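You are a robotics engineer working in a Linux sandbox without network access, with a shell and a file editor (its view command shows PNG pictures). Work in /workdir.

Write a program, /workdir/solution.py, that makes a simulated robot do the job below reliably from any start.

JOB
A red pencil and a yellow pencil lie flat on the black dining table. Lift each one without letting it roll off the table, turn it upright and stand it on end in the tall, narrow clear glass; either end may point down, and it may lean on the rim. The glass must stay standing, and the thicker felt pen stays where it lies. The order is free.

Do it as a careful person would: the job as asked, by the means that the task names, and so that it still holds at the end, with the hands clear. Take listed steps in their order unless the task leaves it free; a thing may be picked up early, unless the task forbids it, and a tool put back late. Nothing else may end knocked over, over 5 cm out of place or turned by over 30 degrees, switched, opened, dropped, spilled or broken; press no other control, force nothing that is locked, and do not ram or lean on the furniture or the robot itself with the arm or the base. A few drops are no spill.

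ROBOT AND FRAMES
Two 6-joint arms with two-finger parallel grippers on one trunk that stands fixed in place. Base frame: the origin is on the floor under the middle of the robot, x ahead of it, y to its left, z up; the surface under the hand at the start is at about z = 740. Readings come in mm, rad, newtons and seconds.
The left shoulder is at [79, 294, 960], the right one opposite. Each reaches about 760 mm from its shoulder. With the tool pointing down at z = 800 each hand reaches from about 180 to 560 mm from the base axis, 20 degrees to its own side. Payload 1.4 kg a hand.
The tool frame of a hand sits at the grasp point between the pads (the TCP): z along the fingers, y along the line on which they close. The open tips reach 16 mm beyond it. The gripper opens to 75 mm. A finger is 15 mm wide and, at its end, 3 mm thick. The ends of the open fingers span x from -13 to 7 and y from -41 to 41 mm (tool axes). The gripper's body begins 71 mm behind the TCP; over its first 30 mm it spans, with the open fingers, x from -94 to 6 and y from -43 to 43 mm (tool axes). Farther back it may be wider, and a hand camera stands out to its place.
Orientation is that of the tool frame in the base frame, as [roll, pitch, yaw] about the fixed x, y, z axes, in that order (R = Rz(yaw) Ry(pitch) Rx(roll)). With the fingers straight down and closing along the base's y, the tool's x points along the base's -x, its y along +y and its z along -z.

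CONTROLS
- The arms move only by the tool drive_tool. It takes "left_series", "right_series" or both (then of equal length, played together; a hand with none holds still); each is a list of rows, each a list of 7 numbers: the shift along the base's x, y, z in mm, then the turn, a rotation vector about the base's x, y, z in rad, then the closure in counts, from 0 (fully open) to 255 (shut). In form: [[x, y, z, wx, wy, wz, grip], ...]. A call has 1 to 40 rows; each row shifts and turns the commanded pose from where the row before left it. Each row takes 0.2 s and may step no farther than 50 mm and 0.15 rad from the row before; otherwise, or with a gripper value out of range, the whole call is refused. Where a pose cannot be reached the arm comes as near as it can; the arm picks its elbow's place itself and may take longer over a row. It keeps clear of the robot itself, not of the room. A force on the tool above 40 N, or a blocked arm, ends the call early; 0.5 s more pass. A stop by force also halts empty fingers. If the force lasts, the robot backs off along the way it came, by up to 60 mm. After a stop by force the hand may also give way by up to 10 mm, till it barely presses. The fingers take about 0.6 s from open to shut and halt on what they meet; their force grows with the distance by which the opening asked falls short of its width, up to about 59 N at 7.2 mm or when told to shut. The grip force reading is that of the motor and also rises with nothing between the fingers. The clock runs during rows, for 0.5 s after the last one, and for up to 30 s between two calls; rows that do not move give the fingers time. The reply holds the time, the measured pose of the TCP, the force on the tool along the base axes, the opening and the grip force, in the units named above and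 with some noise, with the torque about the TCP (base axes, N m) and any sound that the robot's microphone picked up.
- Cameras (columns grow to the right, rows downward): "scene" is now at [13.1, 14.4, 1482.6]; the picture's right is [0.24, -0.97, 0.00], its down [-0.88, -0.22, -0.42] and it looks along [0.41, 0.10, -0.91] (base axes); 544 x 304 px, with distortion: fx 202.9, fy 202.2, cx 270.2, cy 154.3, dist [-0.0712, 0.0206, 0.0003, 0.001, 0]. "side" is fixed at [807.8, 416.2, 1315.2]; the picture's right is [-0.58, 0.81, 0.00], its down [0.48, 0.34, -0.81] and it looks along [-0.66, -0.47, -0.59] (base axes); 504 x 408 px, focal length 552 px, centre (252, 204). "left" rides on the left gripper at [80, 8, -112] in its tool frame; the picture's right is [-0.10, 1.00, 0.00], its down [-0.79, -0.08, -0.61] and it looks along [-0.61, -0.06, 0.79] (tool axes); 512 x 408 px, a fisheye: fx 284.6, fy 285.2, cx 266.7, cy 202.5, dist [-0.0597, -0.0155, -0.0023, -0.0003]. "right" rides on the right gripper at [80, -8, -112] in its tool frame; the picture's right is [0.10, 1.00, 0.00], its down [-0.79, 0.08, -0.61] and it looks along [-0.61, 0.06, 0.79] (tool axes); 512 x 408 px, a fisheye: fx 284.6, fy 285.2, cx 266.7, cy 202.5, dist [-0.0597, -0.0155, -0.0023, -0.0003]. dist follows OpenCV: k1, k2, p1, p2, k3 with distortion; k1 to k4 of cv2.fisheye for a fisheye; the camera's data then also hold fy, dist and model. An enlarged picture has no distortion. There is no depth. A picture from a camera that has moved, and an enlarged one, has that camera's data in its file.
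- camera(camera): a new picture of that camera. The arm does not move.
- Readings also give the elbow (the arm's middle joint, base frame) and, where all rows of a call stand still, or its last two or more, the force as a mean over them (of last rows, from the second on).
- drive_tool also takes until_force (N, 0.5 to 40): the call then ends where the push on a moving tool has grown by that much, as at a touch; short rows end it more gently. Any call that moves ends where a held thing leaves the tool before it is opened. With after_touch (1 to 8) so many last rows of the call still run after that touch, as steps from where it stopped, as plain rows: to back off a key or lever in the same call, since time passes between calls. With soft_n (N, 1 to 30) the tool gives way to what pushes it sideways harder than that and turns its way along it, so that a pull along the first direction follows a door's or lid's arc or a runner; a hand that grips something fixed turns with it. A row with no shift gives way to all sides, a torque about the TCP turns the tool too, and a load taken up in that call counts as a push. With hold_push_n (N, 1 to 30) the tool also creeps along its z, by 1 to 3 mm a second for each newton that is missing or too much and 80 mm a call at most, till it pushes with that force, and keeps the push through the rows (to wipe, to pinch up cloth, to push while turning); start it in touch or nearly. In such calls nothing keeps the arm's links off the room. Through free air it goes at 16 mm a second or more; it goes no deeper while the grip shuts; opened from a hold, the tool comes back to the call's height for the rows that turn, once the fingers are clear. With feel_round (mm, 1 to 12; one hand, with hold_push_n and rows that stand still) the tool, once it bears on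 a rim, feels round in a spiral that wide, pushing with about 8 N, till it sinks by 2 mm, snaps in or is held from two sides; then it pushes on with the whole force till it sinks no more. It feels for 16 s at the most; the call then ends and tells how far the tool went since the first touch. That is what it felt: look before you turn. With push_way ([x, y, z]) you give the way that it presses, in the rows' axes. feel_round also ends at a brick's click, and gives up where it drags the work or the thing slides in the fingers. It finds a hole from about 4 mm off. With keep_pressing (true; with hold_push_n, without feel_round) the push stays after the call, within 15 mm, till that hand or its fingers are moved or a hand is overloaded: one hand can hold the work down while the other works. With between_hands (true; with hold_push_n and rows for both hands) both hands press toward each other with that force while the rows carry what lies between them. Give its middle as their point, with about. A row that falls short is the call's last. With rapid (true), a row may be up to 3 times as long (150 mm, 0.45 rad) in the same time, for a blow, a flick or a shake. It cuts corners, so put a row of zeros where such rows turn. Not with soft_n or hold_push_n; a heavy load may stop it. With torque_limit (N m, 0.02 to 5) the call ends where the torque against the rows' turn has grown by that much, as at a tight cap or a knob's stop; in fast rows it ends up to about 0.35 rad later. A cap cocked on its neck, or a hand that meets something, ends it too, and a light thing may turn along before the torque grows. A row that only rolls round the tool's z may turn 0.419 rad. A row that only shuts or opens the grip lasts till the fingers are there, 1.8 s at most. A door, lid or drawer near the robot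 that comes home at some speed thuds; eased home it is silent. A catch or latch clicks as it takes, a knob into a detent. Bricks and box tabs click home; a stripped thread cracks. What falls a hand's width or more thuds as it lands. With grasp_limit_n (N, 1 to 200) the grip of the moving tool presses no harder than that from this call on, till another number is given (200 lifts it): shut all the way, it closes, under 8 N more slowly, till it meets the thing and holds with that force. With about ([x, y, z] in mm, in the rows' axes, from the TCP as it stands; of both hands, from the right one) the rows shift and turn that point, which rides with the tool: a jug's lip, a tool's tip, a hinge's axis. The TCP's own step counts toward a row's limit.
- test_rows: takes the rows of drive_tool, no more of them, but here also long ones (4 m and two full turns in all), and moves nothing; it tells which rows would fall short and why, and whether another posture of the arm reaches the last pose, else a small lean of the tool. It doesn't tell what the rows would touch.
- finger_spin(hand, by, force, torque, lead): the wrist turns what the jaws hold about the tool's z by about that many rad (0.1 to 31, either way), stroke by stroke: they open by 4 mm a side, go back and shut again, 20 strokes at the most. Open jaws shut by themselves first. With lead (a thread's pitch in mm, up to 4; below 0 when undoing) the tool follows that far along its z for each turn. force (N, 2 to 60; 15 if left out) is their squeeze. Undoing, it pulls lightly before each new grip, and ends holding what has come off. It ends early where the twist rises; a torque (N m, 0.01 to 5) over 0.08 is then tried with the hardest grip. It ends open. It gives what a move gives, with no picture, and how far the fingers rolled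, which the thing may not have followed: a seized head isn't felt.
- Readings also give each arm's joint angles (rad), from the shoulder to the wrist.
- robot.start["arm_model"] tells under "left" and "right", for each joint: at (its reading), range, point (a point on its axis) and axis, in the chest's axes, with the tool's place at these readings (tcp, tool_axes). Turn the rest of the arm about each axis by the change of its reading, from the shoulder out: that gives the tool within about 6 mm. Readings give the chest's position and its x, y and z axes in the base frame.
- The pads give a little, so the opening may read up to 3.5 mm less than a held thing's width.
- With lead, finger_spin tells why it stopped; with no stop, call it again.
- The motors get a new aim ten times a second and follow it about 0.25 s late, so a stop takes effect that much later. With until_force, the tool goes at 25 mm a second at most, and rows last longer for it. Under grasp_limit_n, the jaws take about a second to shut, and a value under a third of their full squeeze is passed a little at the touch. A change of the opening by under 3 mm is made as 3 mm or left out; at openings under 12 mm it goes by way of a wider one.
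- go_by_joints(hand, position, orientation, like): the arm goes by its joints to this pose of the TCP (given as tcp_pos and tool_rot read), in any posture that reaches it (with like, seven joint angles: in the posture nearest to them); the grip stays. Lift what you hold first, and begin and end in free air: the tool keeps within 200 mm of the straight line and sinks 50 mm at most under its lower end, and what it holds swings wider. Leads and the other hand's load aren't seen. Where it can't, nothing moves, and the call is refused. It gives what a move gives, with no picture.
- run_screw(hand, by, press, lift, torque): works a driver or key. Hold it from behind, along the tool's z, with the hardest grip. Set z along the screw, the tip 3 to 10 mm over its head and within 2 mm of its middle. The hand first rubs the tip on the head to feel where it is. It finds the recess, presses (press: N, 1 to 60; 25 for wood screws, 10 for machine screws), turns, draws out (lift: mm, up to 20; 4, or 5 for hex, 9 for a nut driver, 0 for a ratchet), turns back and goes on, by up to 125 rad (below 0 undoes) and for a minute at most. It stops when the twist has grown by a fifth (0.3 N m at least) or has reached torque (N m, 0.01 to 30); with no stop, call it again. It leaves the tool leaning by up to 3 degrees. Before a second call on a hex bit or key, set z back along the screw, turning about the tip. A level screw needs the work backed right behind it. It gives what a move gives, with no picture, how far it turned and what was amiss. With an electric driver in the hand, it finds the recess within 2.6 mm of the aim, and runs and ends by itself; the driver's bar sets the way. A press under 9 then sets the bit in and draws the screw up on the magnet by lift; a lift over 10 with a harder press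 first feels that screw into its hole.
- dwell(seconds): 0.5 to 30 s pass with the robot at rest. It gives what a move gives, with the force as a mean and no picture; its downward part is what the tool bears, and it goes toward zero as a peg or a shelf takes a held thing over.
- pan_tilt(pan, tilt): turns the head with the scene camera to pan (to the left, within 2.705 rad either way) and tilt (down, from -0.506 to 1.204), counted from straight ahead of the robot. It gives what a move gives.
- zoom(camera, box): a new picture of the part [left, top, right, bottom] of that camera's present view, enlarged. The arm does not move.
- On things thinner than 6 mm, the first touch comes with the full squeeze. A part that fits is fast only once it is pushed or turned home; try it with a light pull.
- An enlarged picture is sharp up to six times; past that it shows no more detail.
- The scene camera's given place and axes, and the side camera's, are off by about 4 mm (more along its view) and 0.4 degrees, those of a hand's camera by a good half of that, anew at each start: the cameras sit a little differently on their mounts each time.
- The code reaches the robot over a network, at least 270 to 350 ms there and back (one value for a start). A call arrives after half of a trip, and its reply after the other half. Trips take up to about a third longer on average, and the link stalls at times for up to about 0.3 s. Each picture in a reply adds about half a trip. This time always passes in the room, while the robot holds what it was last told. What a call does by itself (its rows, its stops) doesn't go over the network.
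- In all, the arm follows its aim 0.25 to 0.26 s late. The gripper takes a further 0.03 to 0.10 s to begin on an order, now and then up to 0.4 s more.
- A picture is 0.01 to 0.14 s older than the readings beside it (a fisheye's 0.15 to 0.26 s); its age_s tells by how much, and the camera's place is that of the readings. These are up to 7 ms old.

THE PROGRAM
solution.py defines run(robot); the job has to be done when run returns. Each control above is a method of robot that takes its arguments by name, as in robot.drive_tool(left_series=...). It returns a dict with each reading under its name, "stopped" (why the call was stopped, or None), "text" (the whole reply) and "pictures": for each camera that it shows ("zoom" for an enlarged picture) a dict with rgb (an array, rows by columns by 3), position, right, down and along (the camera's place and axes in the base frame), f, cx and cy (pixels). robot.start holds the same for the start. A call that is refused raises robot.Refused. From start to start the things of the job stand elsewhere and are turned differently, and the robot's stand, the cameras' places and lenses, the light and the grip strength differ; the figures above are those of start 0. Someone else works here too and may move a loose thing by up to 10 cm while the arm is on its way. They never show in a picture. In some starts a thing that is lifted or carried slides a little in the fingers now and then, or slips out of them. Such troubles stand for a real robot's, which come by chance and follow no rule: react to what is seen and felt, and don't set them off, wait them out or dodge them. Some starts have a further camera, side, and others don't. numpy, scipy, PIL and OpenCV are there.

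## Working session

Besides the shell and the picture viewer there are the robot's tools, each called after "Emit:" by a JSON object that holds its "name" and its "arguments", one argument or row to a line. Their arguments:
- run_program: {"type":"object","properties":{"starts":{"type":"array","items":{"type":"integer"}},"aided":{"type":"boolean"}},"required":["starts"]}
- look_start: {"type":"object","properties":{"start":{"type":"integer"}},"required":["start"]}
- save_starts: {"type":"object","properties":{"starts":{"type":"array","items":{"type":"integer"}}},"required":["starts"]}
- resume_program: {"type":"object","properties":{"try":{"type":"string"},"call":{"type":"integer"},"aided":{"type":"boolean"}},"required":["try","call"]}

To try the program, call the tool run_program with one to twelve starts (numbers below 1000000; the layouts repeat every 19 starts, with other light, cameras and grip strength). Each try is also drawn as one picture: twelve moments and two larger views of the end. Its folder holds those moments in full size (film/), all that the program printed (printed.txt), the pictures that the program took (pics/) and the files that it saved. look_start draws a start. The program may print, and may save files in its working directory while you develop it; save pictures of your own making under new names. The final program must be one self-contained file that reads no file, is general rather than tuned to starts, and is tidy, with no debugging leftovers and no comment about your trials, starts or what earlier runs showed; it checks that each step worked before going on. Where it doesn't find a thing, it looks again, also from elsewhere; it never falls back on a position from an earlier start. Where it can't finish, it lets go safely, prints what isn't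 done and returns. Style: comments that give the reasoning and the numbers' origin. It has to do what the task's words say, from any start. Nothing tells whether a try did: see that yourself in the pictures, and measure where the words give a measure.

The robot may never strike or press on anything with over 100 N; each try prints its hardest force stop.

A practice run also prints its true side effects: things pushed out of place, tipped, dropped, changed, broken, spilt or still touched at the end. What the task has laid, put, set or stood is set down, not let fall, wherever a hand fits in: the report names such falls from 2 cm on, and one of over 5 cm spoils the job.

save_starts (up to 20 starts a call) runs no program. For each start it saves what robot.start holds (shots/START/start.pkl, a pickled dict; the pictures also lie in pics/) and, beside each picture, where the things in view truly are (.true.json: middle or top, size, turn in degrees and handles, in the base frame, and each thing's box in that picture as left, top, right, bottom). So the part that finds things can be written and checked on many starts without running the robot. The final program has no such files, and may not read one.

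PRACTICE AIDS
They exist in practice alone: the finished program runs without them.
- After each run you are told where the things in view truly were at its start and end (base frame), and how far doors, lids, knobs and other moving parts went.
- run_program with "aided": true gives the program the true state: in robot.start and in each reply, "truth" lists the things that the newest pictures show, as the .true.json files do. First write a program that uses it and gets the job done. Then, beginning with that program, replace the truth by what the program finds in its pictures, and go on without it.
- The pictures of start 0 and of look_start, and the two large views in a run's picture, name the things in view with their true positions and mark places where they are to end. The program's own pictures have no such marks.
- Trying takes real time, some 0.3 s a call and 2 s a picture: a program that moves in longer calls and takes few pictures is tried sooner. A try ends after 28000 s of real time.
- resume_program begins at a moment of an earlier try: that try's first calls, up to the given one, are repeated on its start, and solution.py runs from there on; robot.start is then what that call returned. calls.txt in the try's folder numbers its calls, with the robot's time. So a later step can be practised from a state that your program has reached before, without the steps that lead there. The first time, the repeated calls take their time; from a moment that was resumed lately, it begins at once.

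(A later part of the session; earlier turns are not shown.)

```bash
                if rig.aim[hand][1][:, 0] @ -UP > 0.8:
                    # It is upright, and may be in the glass: out upward, then the way it came.
                    top = CROSS_Z + LENGTH
                    rig.drive(hand, [raised(pose, top - pose[0][2])
                                     for pose in (rig.aim[hand], carry[-1])], stride=15)
                    rig.drive(hand, carry[::-1], stride=20)
                rig.drive(hand, [raised(grasp.pinch_pose(), 28)], stride=12)
                self.touch_table(hand, grasp.pinch_pose())
        except Setback as setback:
            print(f"{hand} hand: {setback}")
        rig.drive(hand, [], grip=OPEN, wait=2)

    # ------------------------------------------------------------------------------ standing

    def sight_held(self, held, reach):
        """Look at the held pencil and the glass; returns the two views and the pencil's rod."""
        hand, colour = held.grasp.hand, held.grasp.colour
        guess = held.rod(self.rig.pose(hand))
        span = [column(guess.at(s), reach / 2, guess.at(s)[2] - reach / 2, guess.at(s)[2])
                for s in (20, LENGTH)]
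        views = self.rig.look_twice(
            self.heads, np.vstack([column(self.glass, 40, TABLE, RIM_Z + 25), *span]))
        self.check_grip(hand)
        rod = trace_upright(views, guess, colour, reach)
        if rod is not None:
            end = lower_end(views, rod, colour, held.lower)
            if end is not None:
                rod = Rod(rod.at(end - LENGTH), rod.way)
        return views, rod

    def hover(self, held):
        """Bring the pencil over its place in the glass, as two views confirm; returns the stance."""
        rig, hand, colour = self.rig, held.grasp.hand, held.grasp.colour
        swings = held.grasp.swing + np.radians([0, -12, 15, 30])
        stand = None
        for _ in range(6):
            views, rod = self.sight_held(held, 50)
            if rod is not None:
                held.seen_at(rod, rig.pose(hand))
            # The readings explain up to 7 degrees; with more, the fingers' own slant is unknown.
            if angle_between(held.local.way, ALONG) > np.radians(13):
                raise Setback("it has turned in the fingers")
            pose = rig.pose(hand)
            tip = held.tip(pose)
            up = raised(pose, max(CROSS_Z - tip[2], 0))
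            if not self.follow_glass(views):
                # Someone has moved the glass: back out of the view, and search for it.
                back = up[0] - 100 * unit(up[1][:, 2] * [1, 1, 0]), up[1]
                rig.drive(hand, [up, back])
                self.find_glass()
                rig.drive(hand, [held.pose_for(self.glass + CROSS_Z * UP - 60 * facing_glass(
                    self.glass, hand, swings[0]), tool_axes(-UP, facing_glass(self.glass, hand, swings[0])))])
                stand = None
                continue
            if rod is None:
                # Something may hide it, or lie behind it in its own colour: show it higher up.
                rig.drive(hand, [raised(pose, 25)])
                stand = None
                continue
            for name in self.standing:
                self.standing[name] = self.in_glass(views, name) or self.standing[name]
            before = stand
            stand = choose_stand(self.glass, hand, swings, held.grasp.stub, self.other(colour))
            above = self.glass + stand.foot * [1, 1, 0]
            target = held.pose_for(above + HOVER_Z * UP, stand.axes)
            # The mouth leaves at least 12 round the pencil, and the way down corrects the rest.
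            if (before is not None and np.linalg.norm((tip - above)[:2]) < 7
                    and np.linalg.norm(step_between(pose, target)[3:]) < 0.15):
                return stand
            rig.drive(hand, [up, raised(target, CROSS_Z - HOVER_Z), target], stride=20)
        raise Awkward("it cannot be lined up with the glass")

    def lower(self, held, stand, z):
        """Lower the pencil's end to a height in short steps; False if something holds it up."""
        rig, hand = self.rig, held.grasp.hand
        top = held.tip(rig.pose(hand))[2]
        for level in np.linspace(top, z, 2 + int((top - z) / 22))[1:]:
            foot = self.glass + np.r_[stand.foot[:2], level]
            rig.steer(hand, held.pose_for(foot, stand.axes), stride=8)
            self.check_grip(hand)
            if held.tip(rig.pose(hand))[2] > level + 6:
                return False
        return True

    def insert(self, held, stand):
        """Lower the pencil onto the floor of the glass, with two looks on the way."""
        rig, hand = self.rig, held.grasp.hand
        for z in (RIM_Z - 25, stand.foot[2] + 28):
            if not self.lower(held, stand, z):
                return False
            views, rod = self.sight_held(held, 20)
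            self.follow_glass(views, reach=6)
            if rod is None:
                continue    # the other pencil may hide it; the last measure holds within 3
            guess = held.rod(rig.pose(hand))
            slide = (rod.at(LENGTH) - guess.at(LENGTH)) @ guess.way
            offs = [rod.at(s) - guess.at(s + slide) for s in (0, LENGTH)]
            if np.linalg.norm(offs[1]) > 10 or slide < -10:
                return False
            # Inside the glass one look is not trusted with more than 3 sideways.
            start, tip = (guess.at(s + slide) + limited(off, 3) for s, off in zip((0, LENGTH), offs))
            held.seen_at(Rod(tip, unit(start - tip)).reversed(), rig.pose(hand))
        self.lower(held, stand, stand.foot[2] + 10)
        self.lower(held, stand, stand.foot[2])
        return held.tip(rig.pose(hand))[2] < stand.foot[2] + 8

    def stand(self, held):
        rig, hand = self.rig, held.grasp.hand
        for _ in range(3):
            if self.insert(held, self.hover(held)):
                break
            pose = rig.pose(hand)
            rig.drive(hand, [raised(rig.aim[hand], HOVER_Z + 10 - held.tip(pose)[2])], stride=12)
        else:
            raise Awkward("it does not go down into the glass")
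        # The pencil sinks against the rim, and the fingers leave it along their own length.
        rig.drive(hand, [], grip=LOOSE, wait=4)
        tcp, axes = rig.aim[hand]
        rig.drive(hand, [(tcp - 55 * axes[:, 2] + 15 * UP, axes)], stride=8)


def run(robot):
    job = Job(robot)
    try:
        job.do()
    except Setback as setback:
        print(f"Cannot go on: {setback}.")
    missing = [colour for colour in COLOURS if colour not in job.standing]
    for colour in missing:
        print(f"Not done: the {colour} pencil is not seen standing in the glass.")
    if not missing:
        print("Both pencils stand in the glass.")
EOF
cat > dev/t15.py <<'EOF'
import sys,time; sys.path.insert(0,'dev')
from data import *; from sol import *
np.set_printoptions(precision=1,suppress=True,linewidth=200)
for s,log in list(logs('005*'))+list(logs('006*')):
    G=tglass(log[1][4])*[1,1,0]; t=time.time(); o=Overview(View(log[1][2])); gs=list(o.glass_guesses()); t1=time.time()-t
    P=sorted([np.array(t['centre']) for t in tpens(log[1][4])],key=lambda c:c[1])
    r=[[g.at(80)[:2]-p[:2] for g in o.pencil_guesses(c)] for c,p in zip(COLOURS,P)]
    v=View(log[2][2]); pl,sc=fit_glass(v,gs[0],28)
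    bad=max(fit_glass(View(log[k][2]),p*[1,1,0]+[-60,0,0],28)[1] for k,p in zip((3,4),P)) if int(s)>112 else 0
    cl=o.clutter()
    print(s,'edges',o.left-P[1][1],o.right-P[0][1],'glass',(gs[0]-G)[:2],(pl-G)[:2],'%.2f %.2f'%(sc,bad),r,len(cl),'%.1f %.1f'%(t1,time.time()-t))
EOF
python3 dev/t15.py
```

```text
101 edges 307.0 -397.0 glass [26.  0.] [ 7.1 -3.7] 0.71 0.00 [[array([ 2.8, -4. ])], [array([2.7, 1. ]), array([-165.7, -614.8])]] 4147 0.3 0.4
102 edges 357.0 -347.0 glass [-7. -8.] [-2.7 -6.7] 0.78 0.00 [[array([-5.5, -6. ])], [array([ -4.8, -14. ]), array([-196.3, -606. ])]] 2210 0.2 0.3
103 edges 357.0 -347.0 glass [14. -1.] [ 1.5 -1.5] 0.81 0.00 [[array([0., 1.])], [array([-1., -1.]), array([368.8, 192.3])]] 3992 0.2 0.3
104 edges 407.0 -297.0 glass [ 4. -3.] [-5.1 -1.9] 0.81 0.00 [[array([-7.1,  0.9])], [array([-7.6, -3. ])]] 3862 0.2 0.3
105 edges 357.0 -347.0 glass [-6. -7.] [ 1.5 -6.1] 0.74 0.00 [[array([ 0.8, -3. ])], [array([ 0.1, -7. ])]] 2014 0.2 0.3
106 edges 357.0 -347.0 glass [ 0. -2.] [-4.1 -1.1] 0.85 0.00 [[array([-4.2, -0. ])], [array([-7.3, -0. ]), array([-194.3, -604. ])]] 2213 0.2 0.3
107 edges 307.0 -397.0 glass [-1.  8.] [-8.5  4.3] 0.76 0.00 [[array([-11.4,   5. ])], [array([-10.3,   7. ]), array([-201.5, -621.1])]] 2776 0.2 0.3
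108 edges 357.0 -347.0 glass [12.  1.] [ 3.7 -0.3] 0.66 0.00 [[array([ 2.5, -3. ])], [array([-0.7, -0. ])]] 3604 0.2 0.3
109 edges 357.0 -347.0 glass [-6.  3.] [-0.3  0.9] 0.78 0.00 [[array([-1.3,  4. ])], [array([-2.6,  2. ])]] 3008 0.2 0.3
110 edges 357.0 -347.0 glass [2. 1.] [-1.9  0.7] 0.62 0.00 [[array([1.4, 3. ])], [array([-1.6, -0. ]), array([ 318.7, -523.4]), array([  45.6, -533.6])]] 2887 0.1 0.2
111 edges 357.0 -347.0 glass [ 8. -3.] [-0.9 -2.3] 0.78 0.00 [[array([-6. , -2.8])], [array([-4.5,  2. ])]] 2518 0.2 0.3
112 edges 357.0 -347.0 glass [-6.  1.] [ 0.1 -0.1] 0.62 0.00 [[array([0., 3.])], [array([ 1.6, -1. ])]] 2686 0.2 0.3
113 edges 357.0 -347.0 glass [-8.  1.] [-5.3 -1.3] 0.62 0.14 [[array([-7.5, -1. ])], [array([-5.8, -2. ])]] 2696 0.2 0.5
114 edges 307.0 -397.0 glass [-13.  -9.] [-5.1 -5.7] 0.73 0.15 [[array([-6.7, -2. ])], [array([-6.3, -5. ])]] 2499 0.2 0.5
115 edges 407.0 -297.0 glass [-15.  -1.] [-3.3 -2.1] 0.65 0.12 [[array([-5.6, -5. ])], [array([-6.4, -2. ])]] 2731 0.2 0.4
116 edges 357.0 -347.0 glass [10. -1.] [-0.3 -1.7] 0.83 0.11 [[array([-0.9, -2. ])], [array([-3.8, -2. ])]] 3374 0.2 0.4
117 edges 407.0 -297.0 glass [9. 3.] [1.5 4.5] 0.81 0.11 [[array([-5.,  5.])], [array([-1.8,  5. ])]] 3094 0.2 0.4
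118 edges 407.0 -297.0 glass [13. -8.] [-6.3 -2.9] 0.89 0.13 [[array([-7.6,  0. ])], [array([-9.5, -3. ]), array([-198.4, -570. ])]] 2261 0.2 0.5
119 edges 407.0 -297.0 glass [24. -5.] [ 7.5 -3.3] 0.79 0.11 [[array([ 7.5, -2. ])], [array([ 5., -4.])]] 4489 0.3 0.6
120 edges 307.0 -397.0 glass [-2.  4.] [-1.7  2.5] 0.74 0.16 [[array([-4.7,  6. ])], [array([-3.,  7.]), array([-137.2, -561.9])]] 2308 0.2 0.5
121 edges 357.0 -347.0 glass [-3.  4.] [-1.1  1.1] 0.79 0.15 [[array([-4.3,  3. ])], [array([-2.6,  3. ])]] 2253 0.2 0.5
122 edges 357.0 -347.0 glass [14. -5.] [-2.7 -5.1] 0.80 0.16 [[array([-5., -4.])], [array([-4.8, -4. ]), array([ 376.9, -560.4])]] 4010 0.2 0.5
123 edges 407.0 -297.0 glass [12. -7.] [ 5.9 -5.9] 0.75 0.10 [[array([ 1.2, -8. ])], [array([ 1.8, -4. ])]] 2179 0.2 0.5
124 edges 357.0 -347.0 glass [6. 5.] [-1.5  9.1] 0.80 0.10 [[array([-4.2, 11. ])], [array([-5.3, 12. ])]] 3197 0.3 0.5
```

```bash
cd /workdir; wc -l dev/sol.py; sed -n 1,420p dev/sol.py
```

```text
1146 dev/sol.py
"""Stand a red and a yellow pencil on end in a tall glass.

The glass is only 28 mm shorter inside than a pencil, so each pencil is pinched close to one
end, turned upright low over the table and lowered in until it stands on the glass's floor.
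The arms' readings are off by centimetres at that pose and the glass tips at a touch, so the
held pencil is measured against the glass in pairs of pictures from two places of the head.

Lengths are in mm and angles in rad, in the base frame unless a comment says otherwise.
"""
from collections import Counter
from dataclasses import dataclass
from itertools import product

import cv2
import numpy as np
from scipy.optimize import least_squares
from scipy.spatial import cKDTree
from scipy.spatial.transform import Rotation

UP = np.array([0.0, 0.0, 1.0])
HANDS = {"left": 1, "right": -1}    # the sign of y on each hand's side
COLOURS = ("yellow", "red")

# Sizes of the things, measured in enlarged pictures.
TABLE = 740.0
LENGTH, RADIUS = 160.0, 4.0         # a six-sided pencil, 8 over its corners and 7 over its flats
LYING_Z = TABLE + 3.5               # the axis of a pencil that lies on a flat
RIM_Z, RIM_R = 879.5, 30.5          # the middle of the glass's rim bead
BEAD = 1.3                          # the bead's radius
FLOOR_Z, FLOOR_R = 749.0, 21.3      # the floor inside the glass
FOOT_R = 23.2                       # the glass's outside at the table

# The grip, in the tool frame. The pencil crosses the fingertips at PINCH, 75 degrees off the
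# tool's z, its long part under the hand camera. With less, the gripper's body would come down
# on the table; with more, the wrist cannot bend far enough to hold the pencil upright.
SLANT = np.radians(75)
ALONG = np.array([np.sin(SLANT), 0.0, np.cos(SLANT)])
PINCH = np.array([0.0, 0.0, 14.0])
# How much of the pencil sticks out behind the pinch: the pads reach 10 back, and the
# sharpened cone is 20 long, so that their lowest corner still bears on the full thickness.
STUB = {"blunt": 15.0, "sharp": 25.0}
OPEN, LOOSE, SHUT = 170, 180, 255   # grip counts for gaps of 25, 22 and 0
SQUEEZE = 25                        # N; ample for a few grams, and harmless to wood

# Heights of the pencil's lower end. The readings can be 30 off before it has been measured.
BESIDE_Z = TABLE + 60               # upright beside the glass
HOVER_Z = FLOOR_Z + LENGTH + 26     # over the glass, above the top of a pencil that is in it
CROSS_Z = HOVER_Z + 35              # on the way across
BESIDE = 115.0                      # from the glass's axis to where the pencil is turned upright
TRAVEL_Z = 1000.0                   # an empty hand at this height clears everything on the table
ROUNDS = 16                         # picks in all, for pencils that are moved away or slip out


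class Setback(Exception):
    """A step did not work; the hand has to withdraw, and the table is looked at afresh."""


class Awkward(Setback):
    """A setback that the chosen grasp may be to blame for."""


# ---------------------------------------------------------------------------------- geometry

def unit(v):
    v = np.asarray(v, float)
    return v / np.maximum(np.linalg.norm(v, axis=-1, keepdims=True), 1e-9)


def heading(angle):
    return np.array([np.cos(angle), np.sin(angle), 0.0])


def bearing(v):
    return np.arctan2(v[1], v[0])


def angle_between(a, b):
    return np.arccos(np.clip(unit(a) @ unit(b), -1, 1))


def limited(v, most):
    return v * min(1.0, most / max(np.linalg.norm(v), 1e-9))


def ring(radius, z, angles):
    angles = np.asarray(angles, float)
    return np.column_stack([radius * np.cos(angles), radius * np.sin(angles), z + 0 * angles])


def column(centre, radius, low, high):
    """Points that bound an upright cylinder."""
    angles = np.arange(8) * np.pi / 4
    return np.vstack([ring(radius, z, angles) for z in (low, high)]) + centre * [1, 1, 0]


def grid(x0, x1, y0, y1, step, z):
    x, y = np.meshgrid(np.arange(x0, x1, step), np.arange(y0, y1, step), indexing="ij")
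    return np.stack([x, y, z + 0.0 * x], -1)


@dataclass
class Rod:
    """A pencil's axis: one end, and the direction to the other."""
    start: np.ndarray
    way: np.ndarray

    def at(self, s):
        return self.start + np.multiply.outer(s, self.way)

    def at_height(self, z):
        return self.at((z - self.start[2]) / self.way[2])

    def reversed(self):
        return Rod(self.at(LENGTH), -self.way)

    def distance(self, points):
        s = np.clip((points - self.start) @ self.way, 0, LENGTH)
        return np.linalg.norm(points - self.at(s), axis=-1)


def tool_axes(way, facing):
    """The tool's axes with the pencil along `way` and the fingers pointing toward `facing`."""
    facing = unit(facing - (facing @ way) * way)
    x = np.sin(SLANT) * way - np.cos(SLANT) * facing
    z = np.cos(SLANT) * way + np.sin(SLANT) * facing
    return np.column_stack([x, np.cross(z, x), z])


def pinching(point, axes):
    """The pose (TCP, axes) that puts the pinch at a point."""
    return point - axes @ PINCH, axes


def raised(pose, height):
    return pose[0] + height * UP, pose[1]


def step_between(a, b):
    """The shift and the rotation vector that lead from one pose to another."""
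    return np.r_[b[0] - a[0], Rotation.from_matrix(b[1] @ a[1].T).as_rotvec()]


def finger_points(gap, spacing):
    """The fingers' outline in the tool frame, from close-up pictures of the gripper."""
    points = []
    for z in np.arange(16, -72, -spacing):
        back = np.interp(z, [-40, -27, 16], [-94, -50, -6])
        half = min(gap / 2 + 3 + 0.37 * (16 - z), 43)
        points += product(np.linspace(back, 6, 2 + int((6 - back) / 12)),
                          np.linspace(-half, half, 7), [z])
    return np.array(points)


def hand_points():
    """The whole hand in the tool frame: fingers, body, motor and wrist, camera and its stalk."""
    boxes = [(-94, 6, 43, -101, -71), (-85, -5, 40, -280, -101),
             (74, 102, 22, -136, -108), (-5, 74, 14, -140, -120)]
    points = [point for x0, x1, half, z0, z1 in boxes for point in product(
        *(np.linspace(a, b, 2 + int((b - a) / 18)) for a, b in ((x0, x1), (-half, half), (z0, z1))))]
    return np.vstack([finger_points(25, 7), points])


HAND = hand_points()
FINGERTIPS = np.array([point for point in finger_points(22, 3) if point[0] > -20])


# ---------------------------------------------------------------------------------- pictures

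class View:
    """A picture with its camera; `mount` is the camera's shift and turn in its own axes."""

    def __init__(self, picture, mount=np.zeros(6)):
        axes = np.column_stack([unit(picture[name]) for name in ("right", "down", "along")])
        self.picture = picture
        self.rgb = np.asarray(picture["rgb"])
        self.place = picture["position"] + axes @ mount[:3]
        self.axes = axes @ Rotation.from_rotvec(mount[3:]).as_matrix()
        self.focal = np.array([picture["f"], picture.get("fy", picture["f"])])
        # The centre is counted from the picture's corner, half a pixel before the first pixel.
        self.centre = np.array([picture["cx"], picture["cy"]]) - 0.5
        self.size = np.array(self.rgb.shape[1::-1])

    def pixel(self, points):
        local = (points - self.place) @ self.axes
        off_axis = np.maximum(np.hypot(local[..., 0], local[..., 1]), 1e-9)
        k = self.picture.get("dist", [0, 0])
        if self.picture.get("model") == "fisheye":
            r = np.arctan2(off_axis, local[..., 2])
            r = r * (1 + k[0] * r**2 + k[1] * r**4 + k[2] * r**6 + k[3] * r**8)
        else:
            r = off_axis / np.maximum(local[..., 2], 1e-3)
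            r = r * (1 + k[0] * r**2 + k[1] * r**4)
        return self.centre + self.focal * local[..., :2] * (r / off_axis)[..., None]

    def on_level(self, rays, z):
        """Where lines of sight meet the height z."""
        return self.place + rays * (z - self.place[2]) / rays[..., 2:]

    def on_table(self, pixels):
        """The table's points at pixels of an enlarged, hence undistorted, picture."""
        xy = (pixels - self.centre) / self.focal
        return self.on_level(np.column_stack([xy, np.ones(len(xy))]) @ self.axes.T, TABLE)

    def sample(self, points, image=None):
        """The picture, or an image made from it, at points in space; NaN outside the view."""
        image = np.asarray(self.rgb if image is None else image, np.float32)
        pixels = self.pixel(points).reshape(-1, 2).astype(np.float32)
        count = len(pixels)
        rows = np.pad(pixels, ((0, -count % 512), (0, 0))).reshape(-1, 512, 2)
        values = cv2.remap(image, rows, None, cv2.INTER_LINEAR, borderValue=(np.nan,) * 4)
        depth = image.shape[2:]
        return values.reshape((-1,) + depth)[:count].reshape(points.shape[:-1] + depth)

    def shade(self, blur):
        """Log brightness, in which contrasts do not depend on the exposure."""
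        return cv2.GaussianBlur(np.log(self.rgb.mean(2) + 8), (0, 0), blur)


def paint(rgb, colour):
    """How surely each sample has a pencil's colour, from 0 to 1.

    Most samples show the neutral table, which gives the white balance. The hue is 0 for pure
    red and 1 for pure yellow; the pencils are saturated above 0.5, the wooden floor to 0.35.
    """
    seen = rgb[np.isfinite(rgb[..., 0])]
    grey = np.median(seen, 0) + 10 if len(seen) else np.ones(3)
    r, g, b = np.moveaxis(np.nan_to_num(rgb) * np.clip(grey.mean() / grey, 0.8, 1.25), -1, 0)
    hue = (g - b) / np.maximum(r - b, 1)
    fits = hue < 0.4 if colour == "red" else (hue > 0.55) & (hue < 1.25)
    return (np.clip(((r - b) / (r + 25) - 0.2) / 0.3, 0, 1) * fits).astype(np.float32)


def strip(view, rod, along, sideways):
    """The picture resampled in mm along and across a rod, and the direction across."""
    across = unit(np.cross(rod.way, rod.at(LENGTH / 2) - view.place))
    return view.sample(rod.at(along)[:, None] + np.outer(sideways, across)), across


def trace(view, guess, colour, reach):
    """A rod that the view shows on the pencil's centre line, within `reach` of a guess."""
    s = np.arange(-reach, LENGTH + reach)
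    middle = LENGTH / 2

    # Roughly: the straight band, at up to 35 degrees to the guess, that holds the most colour.
    t = np.arange(-reach - 25.0, reach + 25)
    rgb, across = strip(view, guess, s, t)
    weight = paint(rgb, colour) * np.nan_to_num(rgb[..., 0]) / 255
    bands = []
    for slope in np.arange(-0.7, 0.7, 0.015):
        shear = np.array([[1, slope, -slope * (middle + reach)], [0, 1, 0]])
        sheared = cv2.warpAffine(weight, shear, weight.shape[::-1],
                                 flags=cv2.INTER_LINEAR | cv2.WARP_INVERSE_MAP)
        sums = np.convolve(sheared.sum(0), np.ones(7), "same")[25:-25]
        bands.append((sums.max(), slope, t[25 + sums.argmax()]))
    _, slope, offset = max(bands)
    way = unit(guess.way + slope * across)
    rough = Rod(guess.at(middle) + offset * across - middle * way, way)

    # Finely: a flat that catches the light turns white, so the colour's middle can be 2 off.
    # Each row gets a rising and a falling edge one pencil's width apart instead, in a mix
    # of channels in which every flat is brighter than the table.
    step = 0.2
    t = np.arange(-12, 12.01, step)
    rgb, across = strip(view, rough, s, np.r_[t, 13:40, -40:-13])
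    coloured = paint(rgb, colour)[:, np.flatnonzero(np.abs(t) < 3)].max(1) > 0.6
    level = rgb[:, :len(t)] @ ([1, -0.6, 0] if colour == "red" else [1, 0, 0])
    level = cv2.GaussianBlur(np.sqrt(np.maximum(level, 0)), (9, 5), sigmaX=1.5, sigmaY=1)
    rise = np.nan_to_num(np.gradient(level, axis=1))
    widths = np.arange(round(6.6 / step), round(9.8 / step))
    left = np.arange(len(t) - widths[-1])[:, None]
    centres = t[left] + widths * step / 2
    pairs = np.sqrt(rise[:, left].clip(0) * (-rise[:, left + widths]).clip(0))
    pairs = (pairs * (np.abs(centres) < 3.5)).reshape(len(s), -1)
    best = pairs.argmax(1)
    strength, centre, width = pairs.max(1), centres.ravel()[best], widths[best % len(widths)]
    if coloured.sum() < 30:
        return None
    good = coloured & (strength > 0.4 * np.percentile(strength[coloured], 75))
    if good.sum() < 30:
        return None
    good &= np.abs(width - np.median(width[good])) * step < 0.9

    def misfit(line, scale=1.0):
        return (line[0] + line[1] * s[good] / LENGTH - centre[good]) / scale

    line = np.zeros(2)
    for scale in (1.0, 0.15):
        line = least_squares(misfit, line, loss="cauchy", args=(scale,)).x
    if (np.abs(misfit(line)) < 0.4).sum() < 30:
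        return None
    return Rod(rough.start + line[0] * across, unit(LENGTH * way + line[1] * across))


def extent(view, rod, colour):
    """Where the pencil's colour begins and ends along a rod, in its longest unbroken run."""
    s = np.arange(-70, LENGTH + 70, 0.5)
    rgb, _ = strip(view, rod, s, np.arange(-30, 30.1, 0.5))
    on = np.flatnonzero(paint(rgb, colour)[:, 57:64].max(1) > 0.4)    # the middle 3 mm
    if not len(on):
        return None
    # Gaps of up to 6 are bridged: the glass's rim may cross the pencil.
    run = max(np.split(on, np.flatnonzero(np.diff(on) > 12) + 1), key=len)
    return s[run[0]] - 0.25, s[run[-1]] + 0.25


def overshoot(view, point, way, end):
    """How far an end seems to reach past itself: a blunt end's edge, seen aslant, does."""
    if end == "sharp":
        return 0.0
    return 3.7 * abs(1 / np.tan(max(angle_between(way, point - view.place), 0.3)))


def trace_lying(view, guess, colour, reach, z=LYING_Z):
    """A pencil that lies at height z: a rod from its first end, and the length that shows."""
    seen = trace(view, guess, colour, reach)
    if seen is None:
        return None, 0.0
    a, b = view.on_level(seen.at(np.array([0, LENGTH / 2])) - view.place, z)
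    rod = Rod(a, unit(b - a))
    ends = extent(view, rod, colour)
    if ends is None:
        return None, 0.0
    return Rod(rod.at(ends[0]), rod.way), ends[1] - ends[0]


def trace_upright(views, guess, colour, reach):
    """An upright pencil's axis: where the planes through it and the two cameras meet."""
    normals = []
    for view in views:
        seen = trace(view, guess, colour, reach)
        if seen is None:
            return None
        normals.append(unit(np.cross(seen.start - view.place, seen.way)))
    way = unit(np.cross(*normals))
    way = way * np.sign(way @ guess.way)
    if way @ guess.way < 0.8:
        return None
    sides = [normal @ view.place for normal, view in zip(normals, views)]
    start = np.linalg.solve([*normals, way], [*sides, way @ guess.start])
    return Rod(start, way)


def lower_end(views, rod, colour, end):
    """How far along a downward rod the pencil ends, or None if no view shows that end free."""
    found = []
    for view in views:
        ends = extent(view, rod, colour)
        if ends is None:
            continue
        # The other pencil, or the picture's border, may cut it short.
        rgb, _ = strip(view, rod, ends[1] + np.arange(1.0, 6), np.arange(-40.0, 41))
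        other = next(name for name in COLOURS if name != colour)
        if np.isfinite(rgb[:, 38:43]).all() and paint(rgb, other)[:, 38:43].mean() < 0.2:
            found.append(ends[1] - overshoot(view, rod.at(ends[1]), rod.way, end))
    if not found:
        return None
    return np.mean(found) if np.ptp(found) < 5 else max(found)


def blunt_end_first(view, rod, length):
    """The lying pencil from its blunt end, which fills more of its width than the cone does."""
    def bulk(s):
        red = strip(view, rod, s, np.arange(-9.0, 9.1))[0][..., 0]
        return np.nansum(red[:, 6:13]) - 3.5 * np.nansum(red[:, [0, -1]])

    rod = Rod(rod.at((length - LENGTH) / 2), rod.way)
    near = np.arange(3.0, 10)
    return rod if bulk(near) > bulk(LENGTH - near) else rod.reversed()


def fit_glass(view, guess, reach):
    """The glass's place near a guess, and how well its outline fits there (0 to 1).

    Pairs of points straddle its edges: the rim is a light band, the side walls are dark,
    the floor is lighter than the wall behind it, and the foot is darker than the table.
    """
    to_camera = (view.place - guess)[:2]
    near = bearing(to_camera)
    taper = (RIM_R + 1 - FOOT_R) / (RIM_Z - TABLE)
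    # The side walls show where the line of sight is a tangent to the cone.
    tangent = np.arccos(min((FOOT_R + taper * (view.place[2] - TABLE)) / np.hypot(*to_camera), 1))
    round_, arc = np.arange(48) * np.pi / 24, np.linspace(-1.3, 1.3, 16)
    z = np.linspace(TABLE + 15, RIM_Z - 20, 20)
    wall = FOOT_R + taper * (z - TABLE)
    edges = [(RIM_R, RIM_R - 2.2, RIM_Z, round_), (RIM_R, RIM_R + 2.2, RIM_Z, round_),
             (wall + 0.3, wall - 1.7, z, np.full(len(z), near + tangent)),
             (wall + 0.3, wall - 1.7, z, np.full(len(z), near - tangent)),
             (FLOOR_R - 1, FLOOR_R + 1, FLOOR_Z, near + np.pi + arc),
             (FOOT_R + 1, FOOT_R - 1, TABLE, near + arc)]
    light = np.vstack([ring(r, height, angles) for r, _, height, angles in edges])
    dark = np.vstack([ring(r, height, angles) for _, r, height, angles in edges])
    shade = view.shade(0.6)
    place = guess
    for span, step in ((reach, 1.0), (1.5, 0.2)):
        places = (place * [1, 1, 0] + grid(-span, span, -span, span, step, 0)).reshape(-1, 1, 3)
        contrast = view.sample(places + light, shade) - view.sample(places + dark, shade)
        scores = np.nan_to_num(np.tanh(contrast / 0.12)).mean(1)
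        place = places[scores.argmax(), 0]
    return place, scores.max()


class Overview:
    """One picture of the whole table, laid out as a map."""
    AREA = (150, 850, -520, 520)    # as far as the hands reach
    CELL = 2.0

    def __init__(self, view):
        self.view = view
        self.points = grid(*self.AREA, self.CELL, LYING_Z)
        self.rgb = view.sample(self.points)
        self.right, self.left = self.side_edges()
        y = self.points[..., 1]
        self.inside = np.isfinite(self.rgb[..., 0]) & (y > self.right + 6) & (y < self.left - 6)

    def side_edges(self):
        """The table's right and left edge: the innermost steps that run on for half its length."""
        shade = cv2.blur(np.log(self.rgb + 8), (1, 9))
        step = np.abs(shade[:, 4:] - shade[:, :-4]).max(2)
        seen = np.isfinite(step)
        share = (np.nan_to_num(step) > 0.25).sum(0) / np.maximum(seen.sum(0), 100)
```

```bash
cd /workdir; sed -n 420,800p dev/sol.py
```

```text
        share = (np.nan_to_num(step) > 0.25).sum(0) / np.maximum(seen.sum(0), 100)
        y = self.points[0, 2:-2, 1]
        edges = y[share > 0.5]
        return (edges[edges < 0].max(initial=self.AREA[2]) - self.CELL,
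                edges[edges > 0].min(initial=self.AREA[3]) + self.CELL)

    def glass_guesses(self):
        """The likeliest places of the glass, which tints the table behind it green."""
        rgb = cv2.GaussianBlur(self.view.rgb.astype(np.float32), (0, 0), 1.2)
        tint = np.log((rgb[..., 1] + 4) / (rgb[..., 0] + 4))
        tint = tint - np.nanmedian(self.view.sample(self.points[self.inside], tint))
        tint = np.clip(tint, -0.03, 0.15)
        places = (self.points * [1, 1, 0])[::2, ::2][self.inside[::2, ::2]]

        def mean_tint(sideways):
            offsets = np.array(list(product([0], sideways, range(745, 850, 15))))
            return np.nan_to_num(self.view.sample(places[:, None] + offsets, tint)).mean(1)

        scores = mean_tint([-18, -9, 0, 9, 18]) - np.maximum(mean_tint([-40]), mean_tint([40]))
        for _ in range(4):
            best = places[scores.argmax()]
            scores[np.linalg.norm(places - best, axis=1) < 35] = -1
            yield best

    def pencil_guesses(self, colour):
        """Thin, straight streaks of a colour on the table, the nearest to full length first."""
        mask = ((paint(self.rgb, colour) > 0.5) & self.inside).astype(np.uint8)
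        count, labels = cv2.connectedComponents(cv2.dilate(mask, np.ones((5, 5))))
        found = []
        for label in range(1, count):
            points = self.points[(labels == label) & (mask > 0)]
            if len(points) < 25:
                continue
            centre = points.mean(0)
            axes = np.linalg.svd(points - centre, full_matrices=False)[2]
            along, across = axes[:2] @ (points - centre).T
            if np.ptp(along) > 60 and across.std() < 6:
                start = centre + (along.min() + along.max() - LENGTH) / 2 * axes[0]
                found.append((abs(np.ptp(along) - LENGTH), Rod(start, axes[0])))
        return [rod for _, rod in sorted(found, key=lambda pair: pair[0])[:3]]

    def clutter(self):
        """Points on the tops of whatever lies bright on the dark table, like the felt pen."""
        value = np.nan_to_num(self.rgb).max(2).astype(np.uint8)
        bright = (value.astype(int) - cv2.medianBlur(value, 25) > 60) & self.inside
        count, labels, stats, _ = cv2.connectedComponentsWithStats(bright.astype(np.uint8))
        large = stats[:, cv2.CC_STAT_AREA] * self.CELL**2 > 300    # glints are smaller
        return self.points[bright & large[labels]] + 6 * UP        # the pen is 11 thick


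def table_matches(a, b, centre):
    """Pairs of pixels at which two views show the same spot of the table's mottling."""
    points = grid(centre[0] - 230, centre[0] + 230, centre[1] - 230, centre[1] + 230, 1.0, TABLE)
    maps = []
    for view in (a, b):
        shade = view.sample(points, view.shade(0.3))
        detail = cv2.GaussianBlur(shade, (0, 0), 1.2) - cv2.GaussianBlur(shade, (25, 25), 6)
        maps.append(np.nan_to_num(np.tanh(detail / 0.15)))
    half, reach = 24, 26    # patches of 5 cm; the mount's error shifts them by up to 2 cm
    wide = half + reach
    pairs = []
    for i, j in product(range(wide, len(points) - wide, 18), repeat=2):
        patch = maps[0][i - half:i + half + 1, j - half:j + half + 1]
        if (patch == 0).any():
            continue
        fit = cv2.matchTemplate(maps[1][i - wide:i + wide + 1, j - wide:j + wide + 1], patch,
                                cv2.TM_CCOEFF_NORMED)
        u, v = np.unravel_index(fit.argmax(), fit.shape)
        if fit[u, v] < 0.7 or min(u, v) == 0 or max(u, v) == 2 * reach:
            continue
        # The top of a parabola through the peak gives fractions of a millimetre.
        fine = [0.5 * (f[0] - f[2]) / min(f[0] - 2 * f[1] + f[2], -1e-6)
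                for f in (fit[u - 1:u + 2, v], fit[u, v - 1:v + 2])]
        shift = [u - reach + fine[0], v - reach + fine[1], 0]
        pairs.append([a.pixel(points[i, j]), b.pixel(points[i, j] + shift)])
    return np.reshape(pairs, (-1, 2, 2))


def fit_mount(views, centre):
    """The head camera's error on its mount, from views of the table at different pans.

    The stated 4 mm and 0.4 degrees would spoil a depth from two such views by centimetres.
    """
    spread = np.array([3, 3, 5, 0.007, 0.007, 0.007])
    pairs = [(i, j, table_matches(views[i], views[j], centre))
             for i in range(len(views)) for j in range(i)]

    def misfit(error, scale):
        moved = [View(view.picture, error * spread) for view in views]
        gaps = [moved[i].on_table(pixels[:, 0]) - moved[j].on_table(pixels[:, 1])
                for i, j, pixels in pairs]
        return np.r_[np.vstack(gaps)[:, :2].ravel() / scale, 0.5 * error]

    error = np.zeros(6)
    for scale in (3.0, 1.0, 0.3):
        error = least_squares(misfit, error, loss="cauchy", args=(scale,)).x
    return error * spread


# ------------------------------------------------------------------------------------- robot

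class Rig:
    """The robot's controls, in poses (TCP, axes) and in points to look at."""

    def __init__(self, robot):
        self.robot = robot
        self.readings = robot.start
        self.aim = {hand: self.pose(hand) for hand in HANDS}
        self.grip = dict.fromkeys(HANDS, 0)
        self.lens = robot.start["pictures"]["scene"]
        self.head = tuple(robot.start["head pan, tilt"])
        self.neck = self.lens["position"] - self.head_camera(*self.head)["position"]
        self.mount = np.zeros(6)

    def pose(self, hand):
        turn = Rotation.from_euler("xyz", self.readings[hand + "_tool_rot"])
        return np.array(self.readings[hand + "_tcp_pos"], float), turn.as_matrix()

    def holds(self, hand):
        """A pencil keeps the shut fingers 5.4 to 7 apart; empty ones read 0."""
        return self.grip[hand] == SHUT and 3.5 < self.readings[hand + "_gripper_width"] < 9.5

    def drive(self, hand, poses, grip=None, stride=30.0, wait=1, **options):
        """Go through poses in rows of at most `stride` and 0.12 rad, then rest `wait` rows."""
        if grip is not None:
            self.grip[hand] = grip
        rows = []
        for pose in poses:
            step = step_between(self.aim[hand], pose)
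            count = int(max(np.linalg.norm(step[:3]) / stride, np.linalg.norm(step[3:]) / 0.12)) + 1
            rows += [[*(step / count).tolist(), self.grip[hand]]] * count
            self.aim[hand] = pose
        rows += [[0.0] * 6 + [self.grip[hand]]] * wait
        for first in range(0, len(rows), 40):
            self.readings = self.robot.drive_tool(
                **{hand + "_series": rows[first:first + 40]}, **options)
            if self.readings["stopped"]:
                self.aim[hand] = self.pose(hand)
                raise Setback(self.readings["stopped"])

    def steer(self, hand, pose, stride=12.0):
        """Go to where the readings give a pose.

        Friction holds the arm some mm off its aim. That lag stays the same as long as the hand
        goes on downward, so it is added to the aim.
        """
        lag = step_between(self.pose(hand), self.aim[hand])
        turn = Rotation.from_rotvec(limited(lag[3:], 0.04)).as_matrix()
        self.drive(hand, [(pose[0] + limited(lag[:3], 15), turn @ pose[1])], stride=stride)

    def reaches(self, hand, poses):
        steps = map(step_between, [self.aim[hand], *poses], poses)
        rows = [[*step.tolist(), self.grip[hand]] for step in steps]
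        try:
            return f"{hand} hand would fall short" not in self.robot.test_rows(
                **{hand + "_series": rows})
        except self.robot.Refused:
            return False

    @staticmethod
    def head_camera(pan, tilt):
        """The scene camera from the neck; the offsets fit its stated places as the head turns."""
        along = np.cos(tilt) * heading(pan) - np.sin(tilt) * UP
        right = heading(pan - np.pi / 2)
        down = np.cross(along, right)
        return dict(along=along, right=right, down=down,
                    position=3.5 * heading(pan) - 20.7 * down + 92 * along)

    def head_view(self, head):
        """The geometry that the scene camera would have at a pan and tilt."""
        camera = self.head_camera(*head)
        return View({**self.lens, **camera, "position": self.neck + camera["position"]})

    def widest_pair(self, points):
        """Two head poses that keep the points in view and set the camera farthest apart.

        The camera sits ahead of the pan axis, which gives some 120 between its two places.
        """
        fitting = []
        for head in product(np.arange(-1.4, 1.41, 0.05), np.arange(0.5, 1.2, 0.05)):
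            view = self.head_view(head)
            pixels = view.pixel(points)
            if (pixels > 4).all() and (pixels < view.size - 4).all():
                fitting.append((view.place[1], head))
        return [max(fitting)[1], min(fitting)[1]]

    def look(self, head, points):
        """An enlarged picture of the points from a head pose."""
        if head != self.head:
            self.readings = self.robot.pan_tilt(pan=float(head[0]), tilt=float(head[1]))
            self.head = head
        view = self.head_view(head)
        pixels = view.pixel(points)
        low = np.clip(pixels.min(0) - 3, 0, view.size - 24)
        high = np.clip(pixels.max(0) + 3, low + 24, view.size)
        reply = self.robot.zoom(camera="scene", box=[int(v) for v in (*low, *high)])
        return View(reply["pictures"]["zoom"], self.mount)

    def look_twice(self, heads, points):
        """The points from both head poses, beginning with the one that the head is in."""
        return [self.look(head, points) for head in sorted(heads, key=lambda h: h != self.head)]

    def hand_view(self, hand):
        return View(self.robot.camera(camera=hand)["pictures"][hand])


# ------------------------------------------------------------------------------------- plans

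@dataclass
class Stand:
    """How a pencil is to stand in the glass when the fingers open."""
    foot: np.ndarray    # its lower end, from the point under the glass's axis at z = 0
    axes: np.ndarray    # the tool's true axes
    score: float


def facing_glass(glass, hand, swing):
    """The fingers' direction at the glass: `swing` off the line of sight, to leave it free."""
    return heading(bearing(glass) - HANDS[hand] * swing)


def choose_stand(glass, hand, swings, stub, other):
    """The stance with the most room to the glass and to the pencil that is in it, if any.

    The pencil leans a few degrees, so that it sinks against the rim on a known side. The first
    one leans away from the robot and stands on that side too, which leaves the near half of
    the floor to the second and keeps its top from under either hand.
    """
    best = None
    for swing in swings:
        facing = facing_glass(glass, hand, swing)
        if other is None:
            away = heading(bearing(glass) - HANDS[hand] * np.radians(25))
            choices = [(6 * away, 18 * away)]
        else:
            angles = np.arange(12) * np.pi / 6
            feet = np.vstack([ring(radius, 0, angles) for radius in (7, 10, 12.5)])
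            choices = [(foot, foot + lean) for foot in feet for lean in ring(9, 0, angles)]
        for foot, mouth in choices:
            rod = Rod(foot + FLOOR_Z * UP, unit(mouth - foot + (RIM_Z - FLOOR_Z) * UP))
            axes = tool_axes(-rod.way, facing)
            room = min(FLOOR_R - np.hypot(*foot[:2]), RIM_R - 3 - np.hypot(*mouth[:2])) - RADIUS
            # Where the fingers would come within 5 of the rim, they stop that much higher.
            fingers = rod.at(LENGTH - stub) + (FINGERTIPS - PINCH) @ axes.T
            over_rim = np.abs(np.hypot(fingers[:, 0], fingers[:, 1]) - RIM_R) < 3
            rise = max(RIM_Z + BEAD + 5 - fingers[over_rim, 2].min(), 0.0)
            if other is not None:
                # The pencil comes straight down, so it sweeps from the plumb line to its lean.
                s = np.arange(0, LENGTH, 8.0)
                swept = np.vstack([rod.at(s), rod.start + np.outer(s, UP)])
                room = min(room, other.distance(swept + glass).min() - 2 * RADIUS + 1)
                # The other's top stands higher than the fingers and must stay 6 from them.
                tops = other.at(np.array([0.85, 0.92, 1]) * LENGTH) - glass
                aside = np.linalg.norm(fingers[:, None, :2] - tops[:, :2], axis=2).min(1)
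                under = fingers[aside < RADIUS + 6, 2]
                rise = max(rise, tops[-1, 2] + 5 - under.min(initial=np.inf))
            # Leaning away from the hand, it falls clear of the fingers.
            score = min(room, 8) - 0.5 * rise + 15 * rod.way @ facing - abs(swing - swings[0]) * 3
            if best is None or score > best.score:
                best = Stand(rod.start + rise * UP, axes, score)
    return best


@dataclass
class Grasp:
    """A way to take a lying pencil and to turn it upright beside the glass."""
    colour: str
    hand: str
    end: str        # the end that is held
    rod: Rod        # from that end
    stub: float
    swing: float    # see facing_glass
    lift: float     # the pencil's height over the table as it begins to turn

    def pinch_pose(self):
        return pinching(self.rod.at(self.stub), tool_axes(self.rod.way, -UP))

    def carry_poses(self, glass):
        """Up a little, then round and upright, with the free end kept low: a slip falls short."""
        facing = facing_glass(glass, self.hand, self.swing)
        # Bearings from 0 to 2 pi make the pencil swing by the robot's side, as the wrist can.
        first, last = bearing(self.rod.way) % (2 * np.pi), bearing(-facing) % (2 * np.pi)
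        poses = [raised(self.pinch_pose(), self.lift)]
        for share in np.linspace(0.1, 1, 10):
            out, pitch = heading(first + share * (last - first)), share * np.pi / 2
            way = np.cos(pitch) * out - np.sin(pitch) * UP
            middle = (1 - share) * self.rod.at(LENGTH / 2) + share * (glass - BESIDE * facing)
            tip = middle + LENGTH / 2 * way
            tip[2] = max(LYING_Z + self.lift, TABLE + share * (BESIDE_Z - TABLE))
            axes = tool_axes(way, -np.sin(pitch) * out - np.cos(pitch) * UP)
            poses.append(pinching(tip - (LENGTH - self.stub) * way, axes))
        return poses


def room_to_glass(points, glass, filled):
    """The least distance from points to the glass, or to the pencil that sticks out of it."""
    top = FLOOR_Z + LENGTH if filled else RIM_Z + BEAD
    radius = np.interp(points[:, 2], [TABLE, RIM_Z, RIM_Z + 30], [FOOT_R, RIM_R + BEAD, RIM_R + 8])
    aside = np.linalg.norm((points - glass)[:, :2], axis=1) - radius
    above = points[:, 2] - top
    return np.where(above > 0, np.hypot(aside.clip(0), above), aside).min()


def grasp_cost(grasp, glass, filled, overview, clutter):
    """What speaks against a grasp, about 1 for a slight drawback; None if it would collide."""
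    def hand_at(pose):
        return pose[0] + HAND @ pose[1].T

    pose = grasp.pinch_pose()
    descent = np.vstack([hand_at(raised(pose, height)) for height in range(0, 180, 20)])
    room = room_to_glass(descent, glass, filled)
    carry = grasp.carry_poses(glass)
    pencil = PINCH + np.outer(np.linspace(0, LENGTH, 17) - grasp.stub, ALONG)
    lying_room = room_to_glass(grasp.rod.at(np.linspace(0, LENGTH, 17)), glass, filled)
    for index, (tcp, axes) in enumerate(carry):
        # The readings' error grows as the wrist turns. A pencil that lies close to the glass
        # only has to come no closer.
        doubt = 1.5 * index
        pencil_room = room_to_glass(tcp + pencil @ axes.T, glass, filled) + max(20 - lying_room, 0)
        room = min(room, pencil_room - doubt,
                   room_to_glass(hand_at((tcp, axes)), glass, filled) - doubt)

    others = clutter[grasp.rod.distance(clutter - 6 * UP) > RADIUS + 4]
    finger_room = cKDTree(others).query(hand_at(pose))[0].min() if len(others) else np.inf
    if room < 5 or finger_room < 1.5:
        return None
    # Beyond the table's sides, chair backs and what lies on the chairs rise above its top.
    swept = np.vstack([hand_at(p) for p in (pose, *carry)])
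    y = swept[swept[:, 2] < TABLE + 70, 1]
    overhang = max(y.max() - overview.left, overview.right - y.min())
    return ((max(28 - room, 0) / 5)**2 + (max(9 - finger_room, 0) / 2)**2
            + (max(overhang - 20, 0) / 12)**2
            + 2 * (grasp.end == "sharp")                # leaves the fingers less room at the rim
            + 3 * (HANDS[grasp.hand] * (grasp.rod.at(LENGTH / 2) - glass)[1] < 0)    # reaches across
            + grasp.lift / 50)


class Held:
    """A pencil in the fingers, in the tool frame as the readings give it.

    This takes up both the readings' error and any slide of the pencil.
    """

    def __init__(self, grasp):
        self.grasp = grasp
        self.local = Rod(PINCH - grasp.stub * ALONG, ALONG)
        self.lower = "sharp" if grasp.end == "blunt" else "blunt"

    def rod(self, pose):
        return Rod(pose[0] + pose[1] @ self.local.start, pose[1] @ self.local.way)

    def tip(self, pose):
        return self.rod(pose).at(LENGTH)

    def seen_at(self, rod, pose):
        self.local = Rod((rod.start - pose[0]) @ pose[1], rod.way @ pose[1])

    def pose_for(self, tip, axes):
        """The reading at which the pencil's lower end is at `tip` and the tool truly has `axes`."""
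        error = Rotation.align_vectors([self.local.way], [ALONG])[0].as_matrix()
        read = axes @ error.T
        return tip - read @ self.local.at(LENGTH), read


# --------------------------------------------------------------------------------------- job

class Job:
    # Head poses for the table: the first shows all of it, the others are for a second look.
    OVERVIEWS = ((0.0, 1.0), (0.5, 0.95), (-0.5, 0.95), (0.0, 0.75))
    SWINGS = tuple(np.radians([60, 80]))

    def __init__(self, robot):
        self.rig = Rig(robot)
        self.glass = None       # the point under the glass's axis at z = 0
        self.heads = None       # the two head poses for measuring near the glass
        self.standing = {}      # the pencils in the glass, as rods from the floor up
        self.failures = Counter()

    def do(self):
        """Returns the colours of the pencils that are not seen standing in the glass."""
        for hand in HANDS:
```

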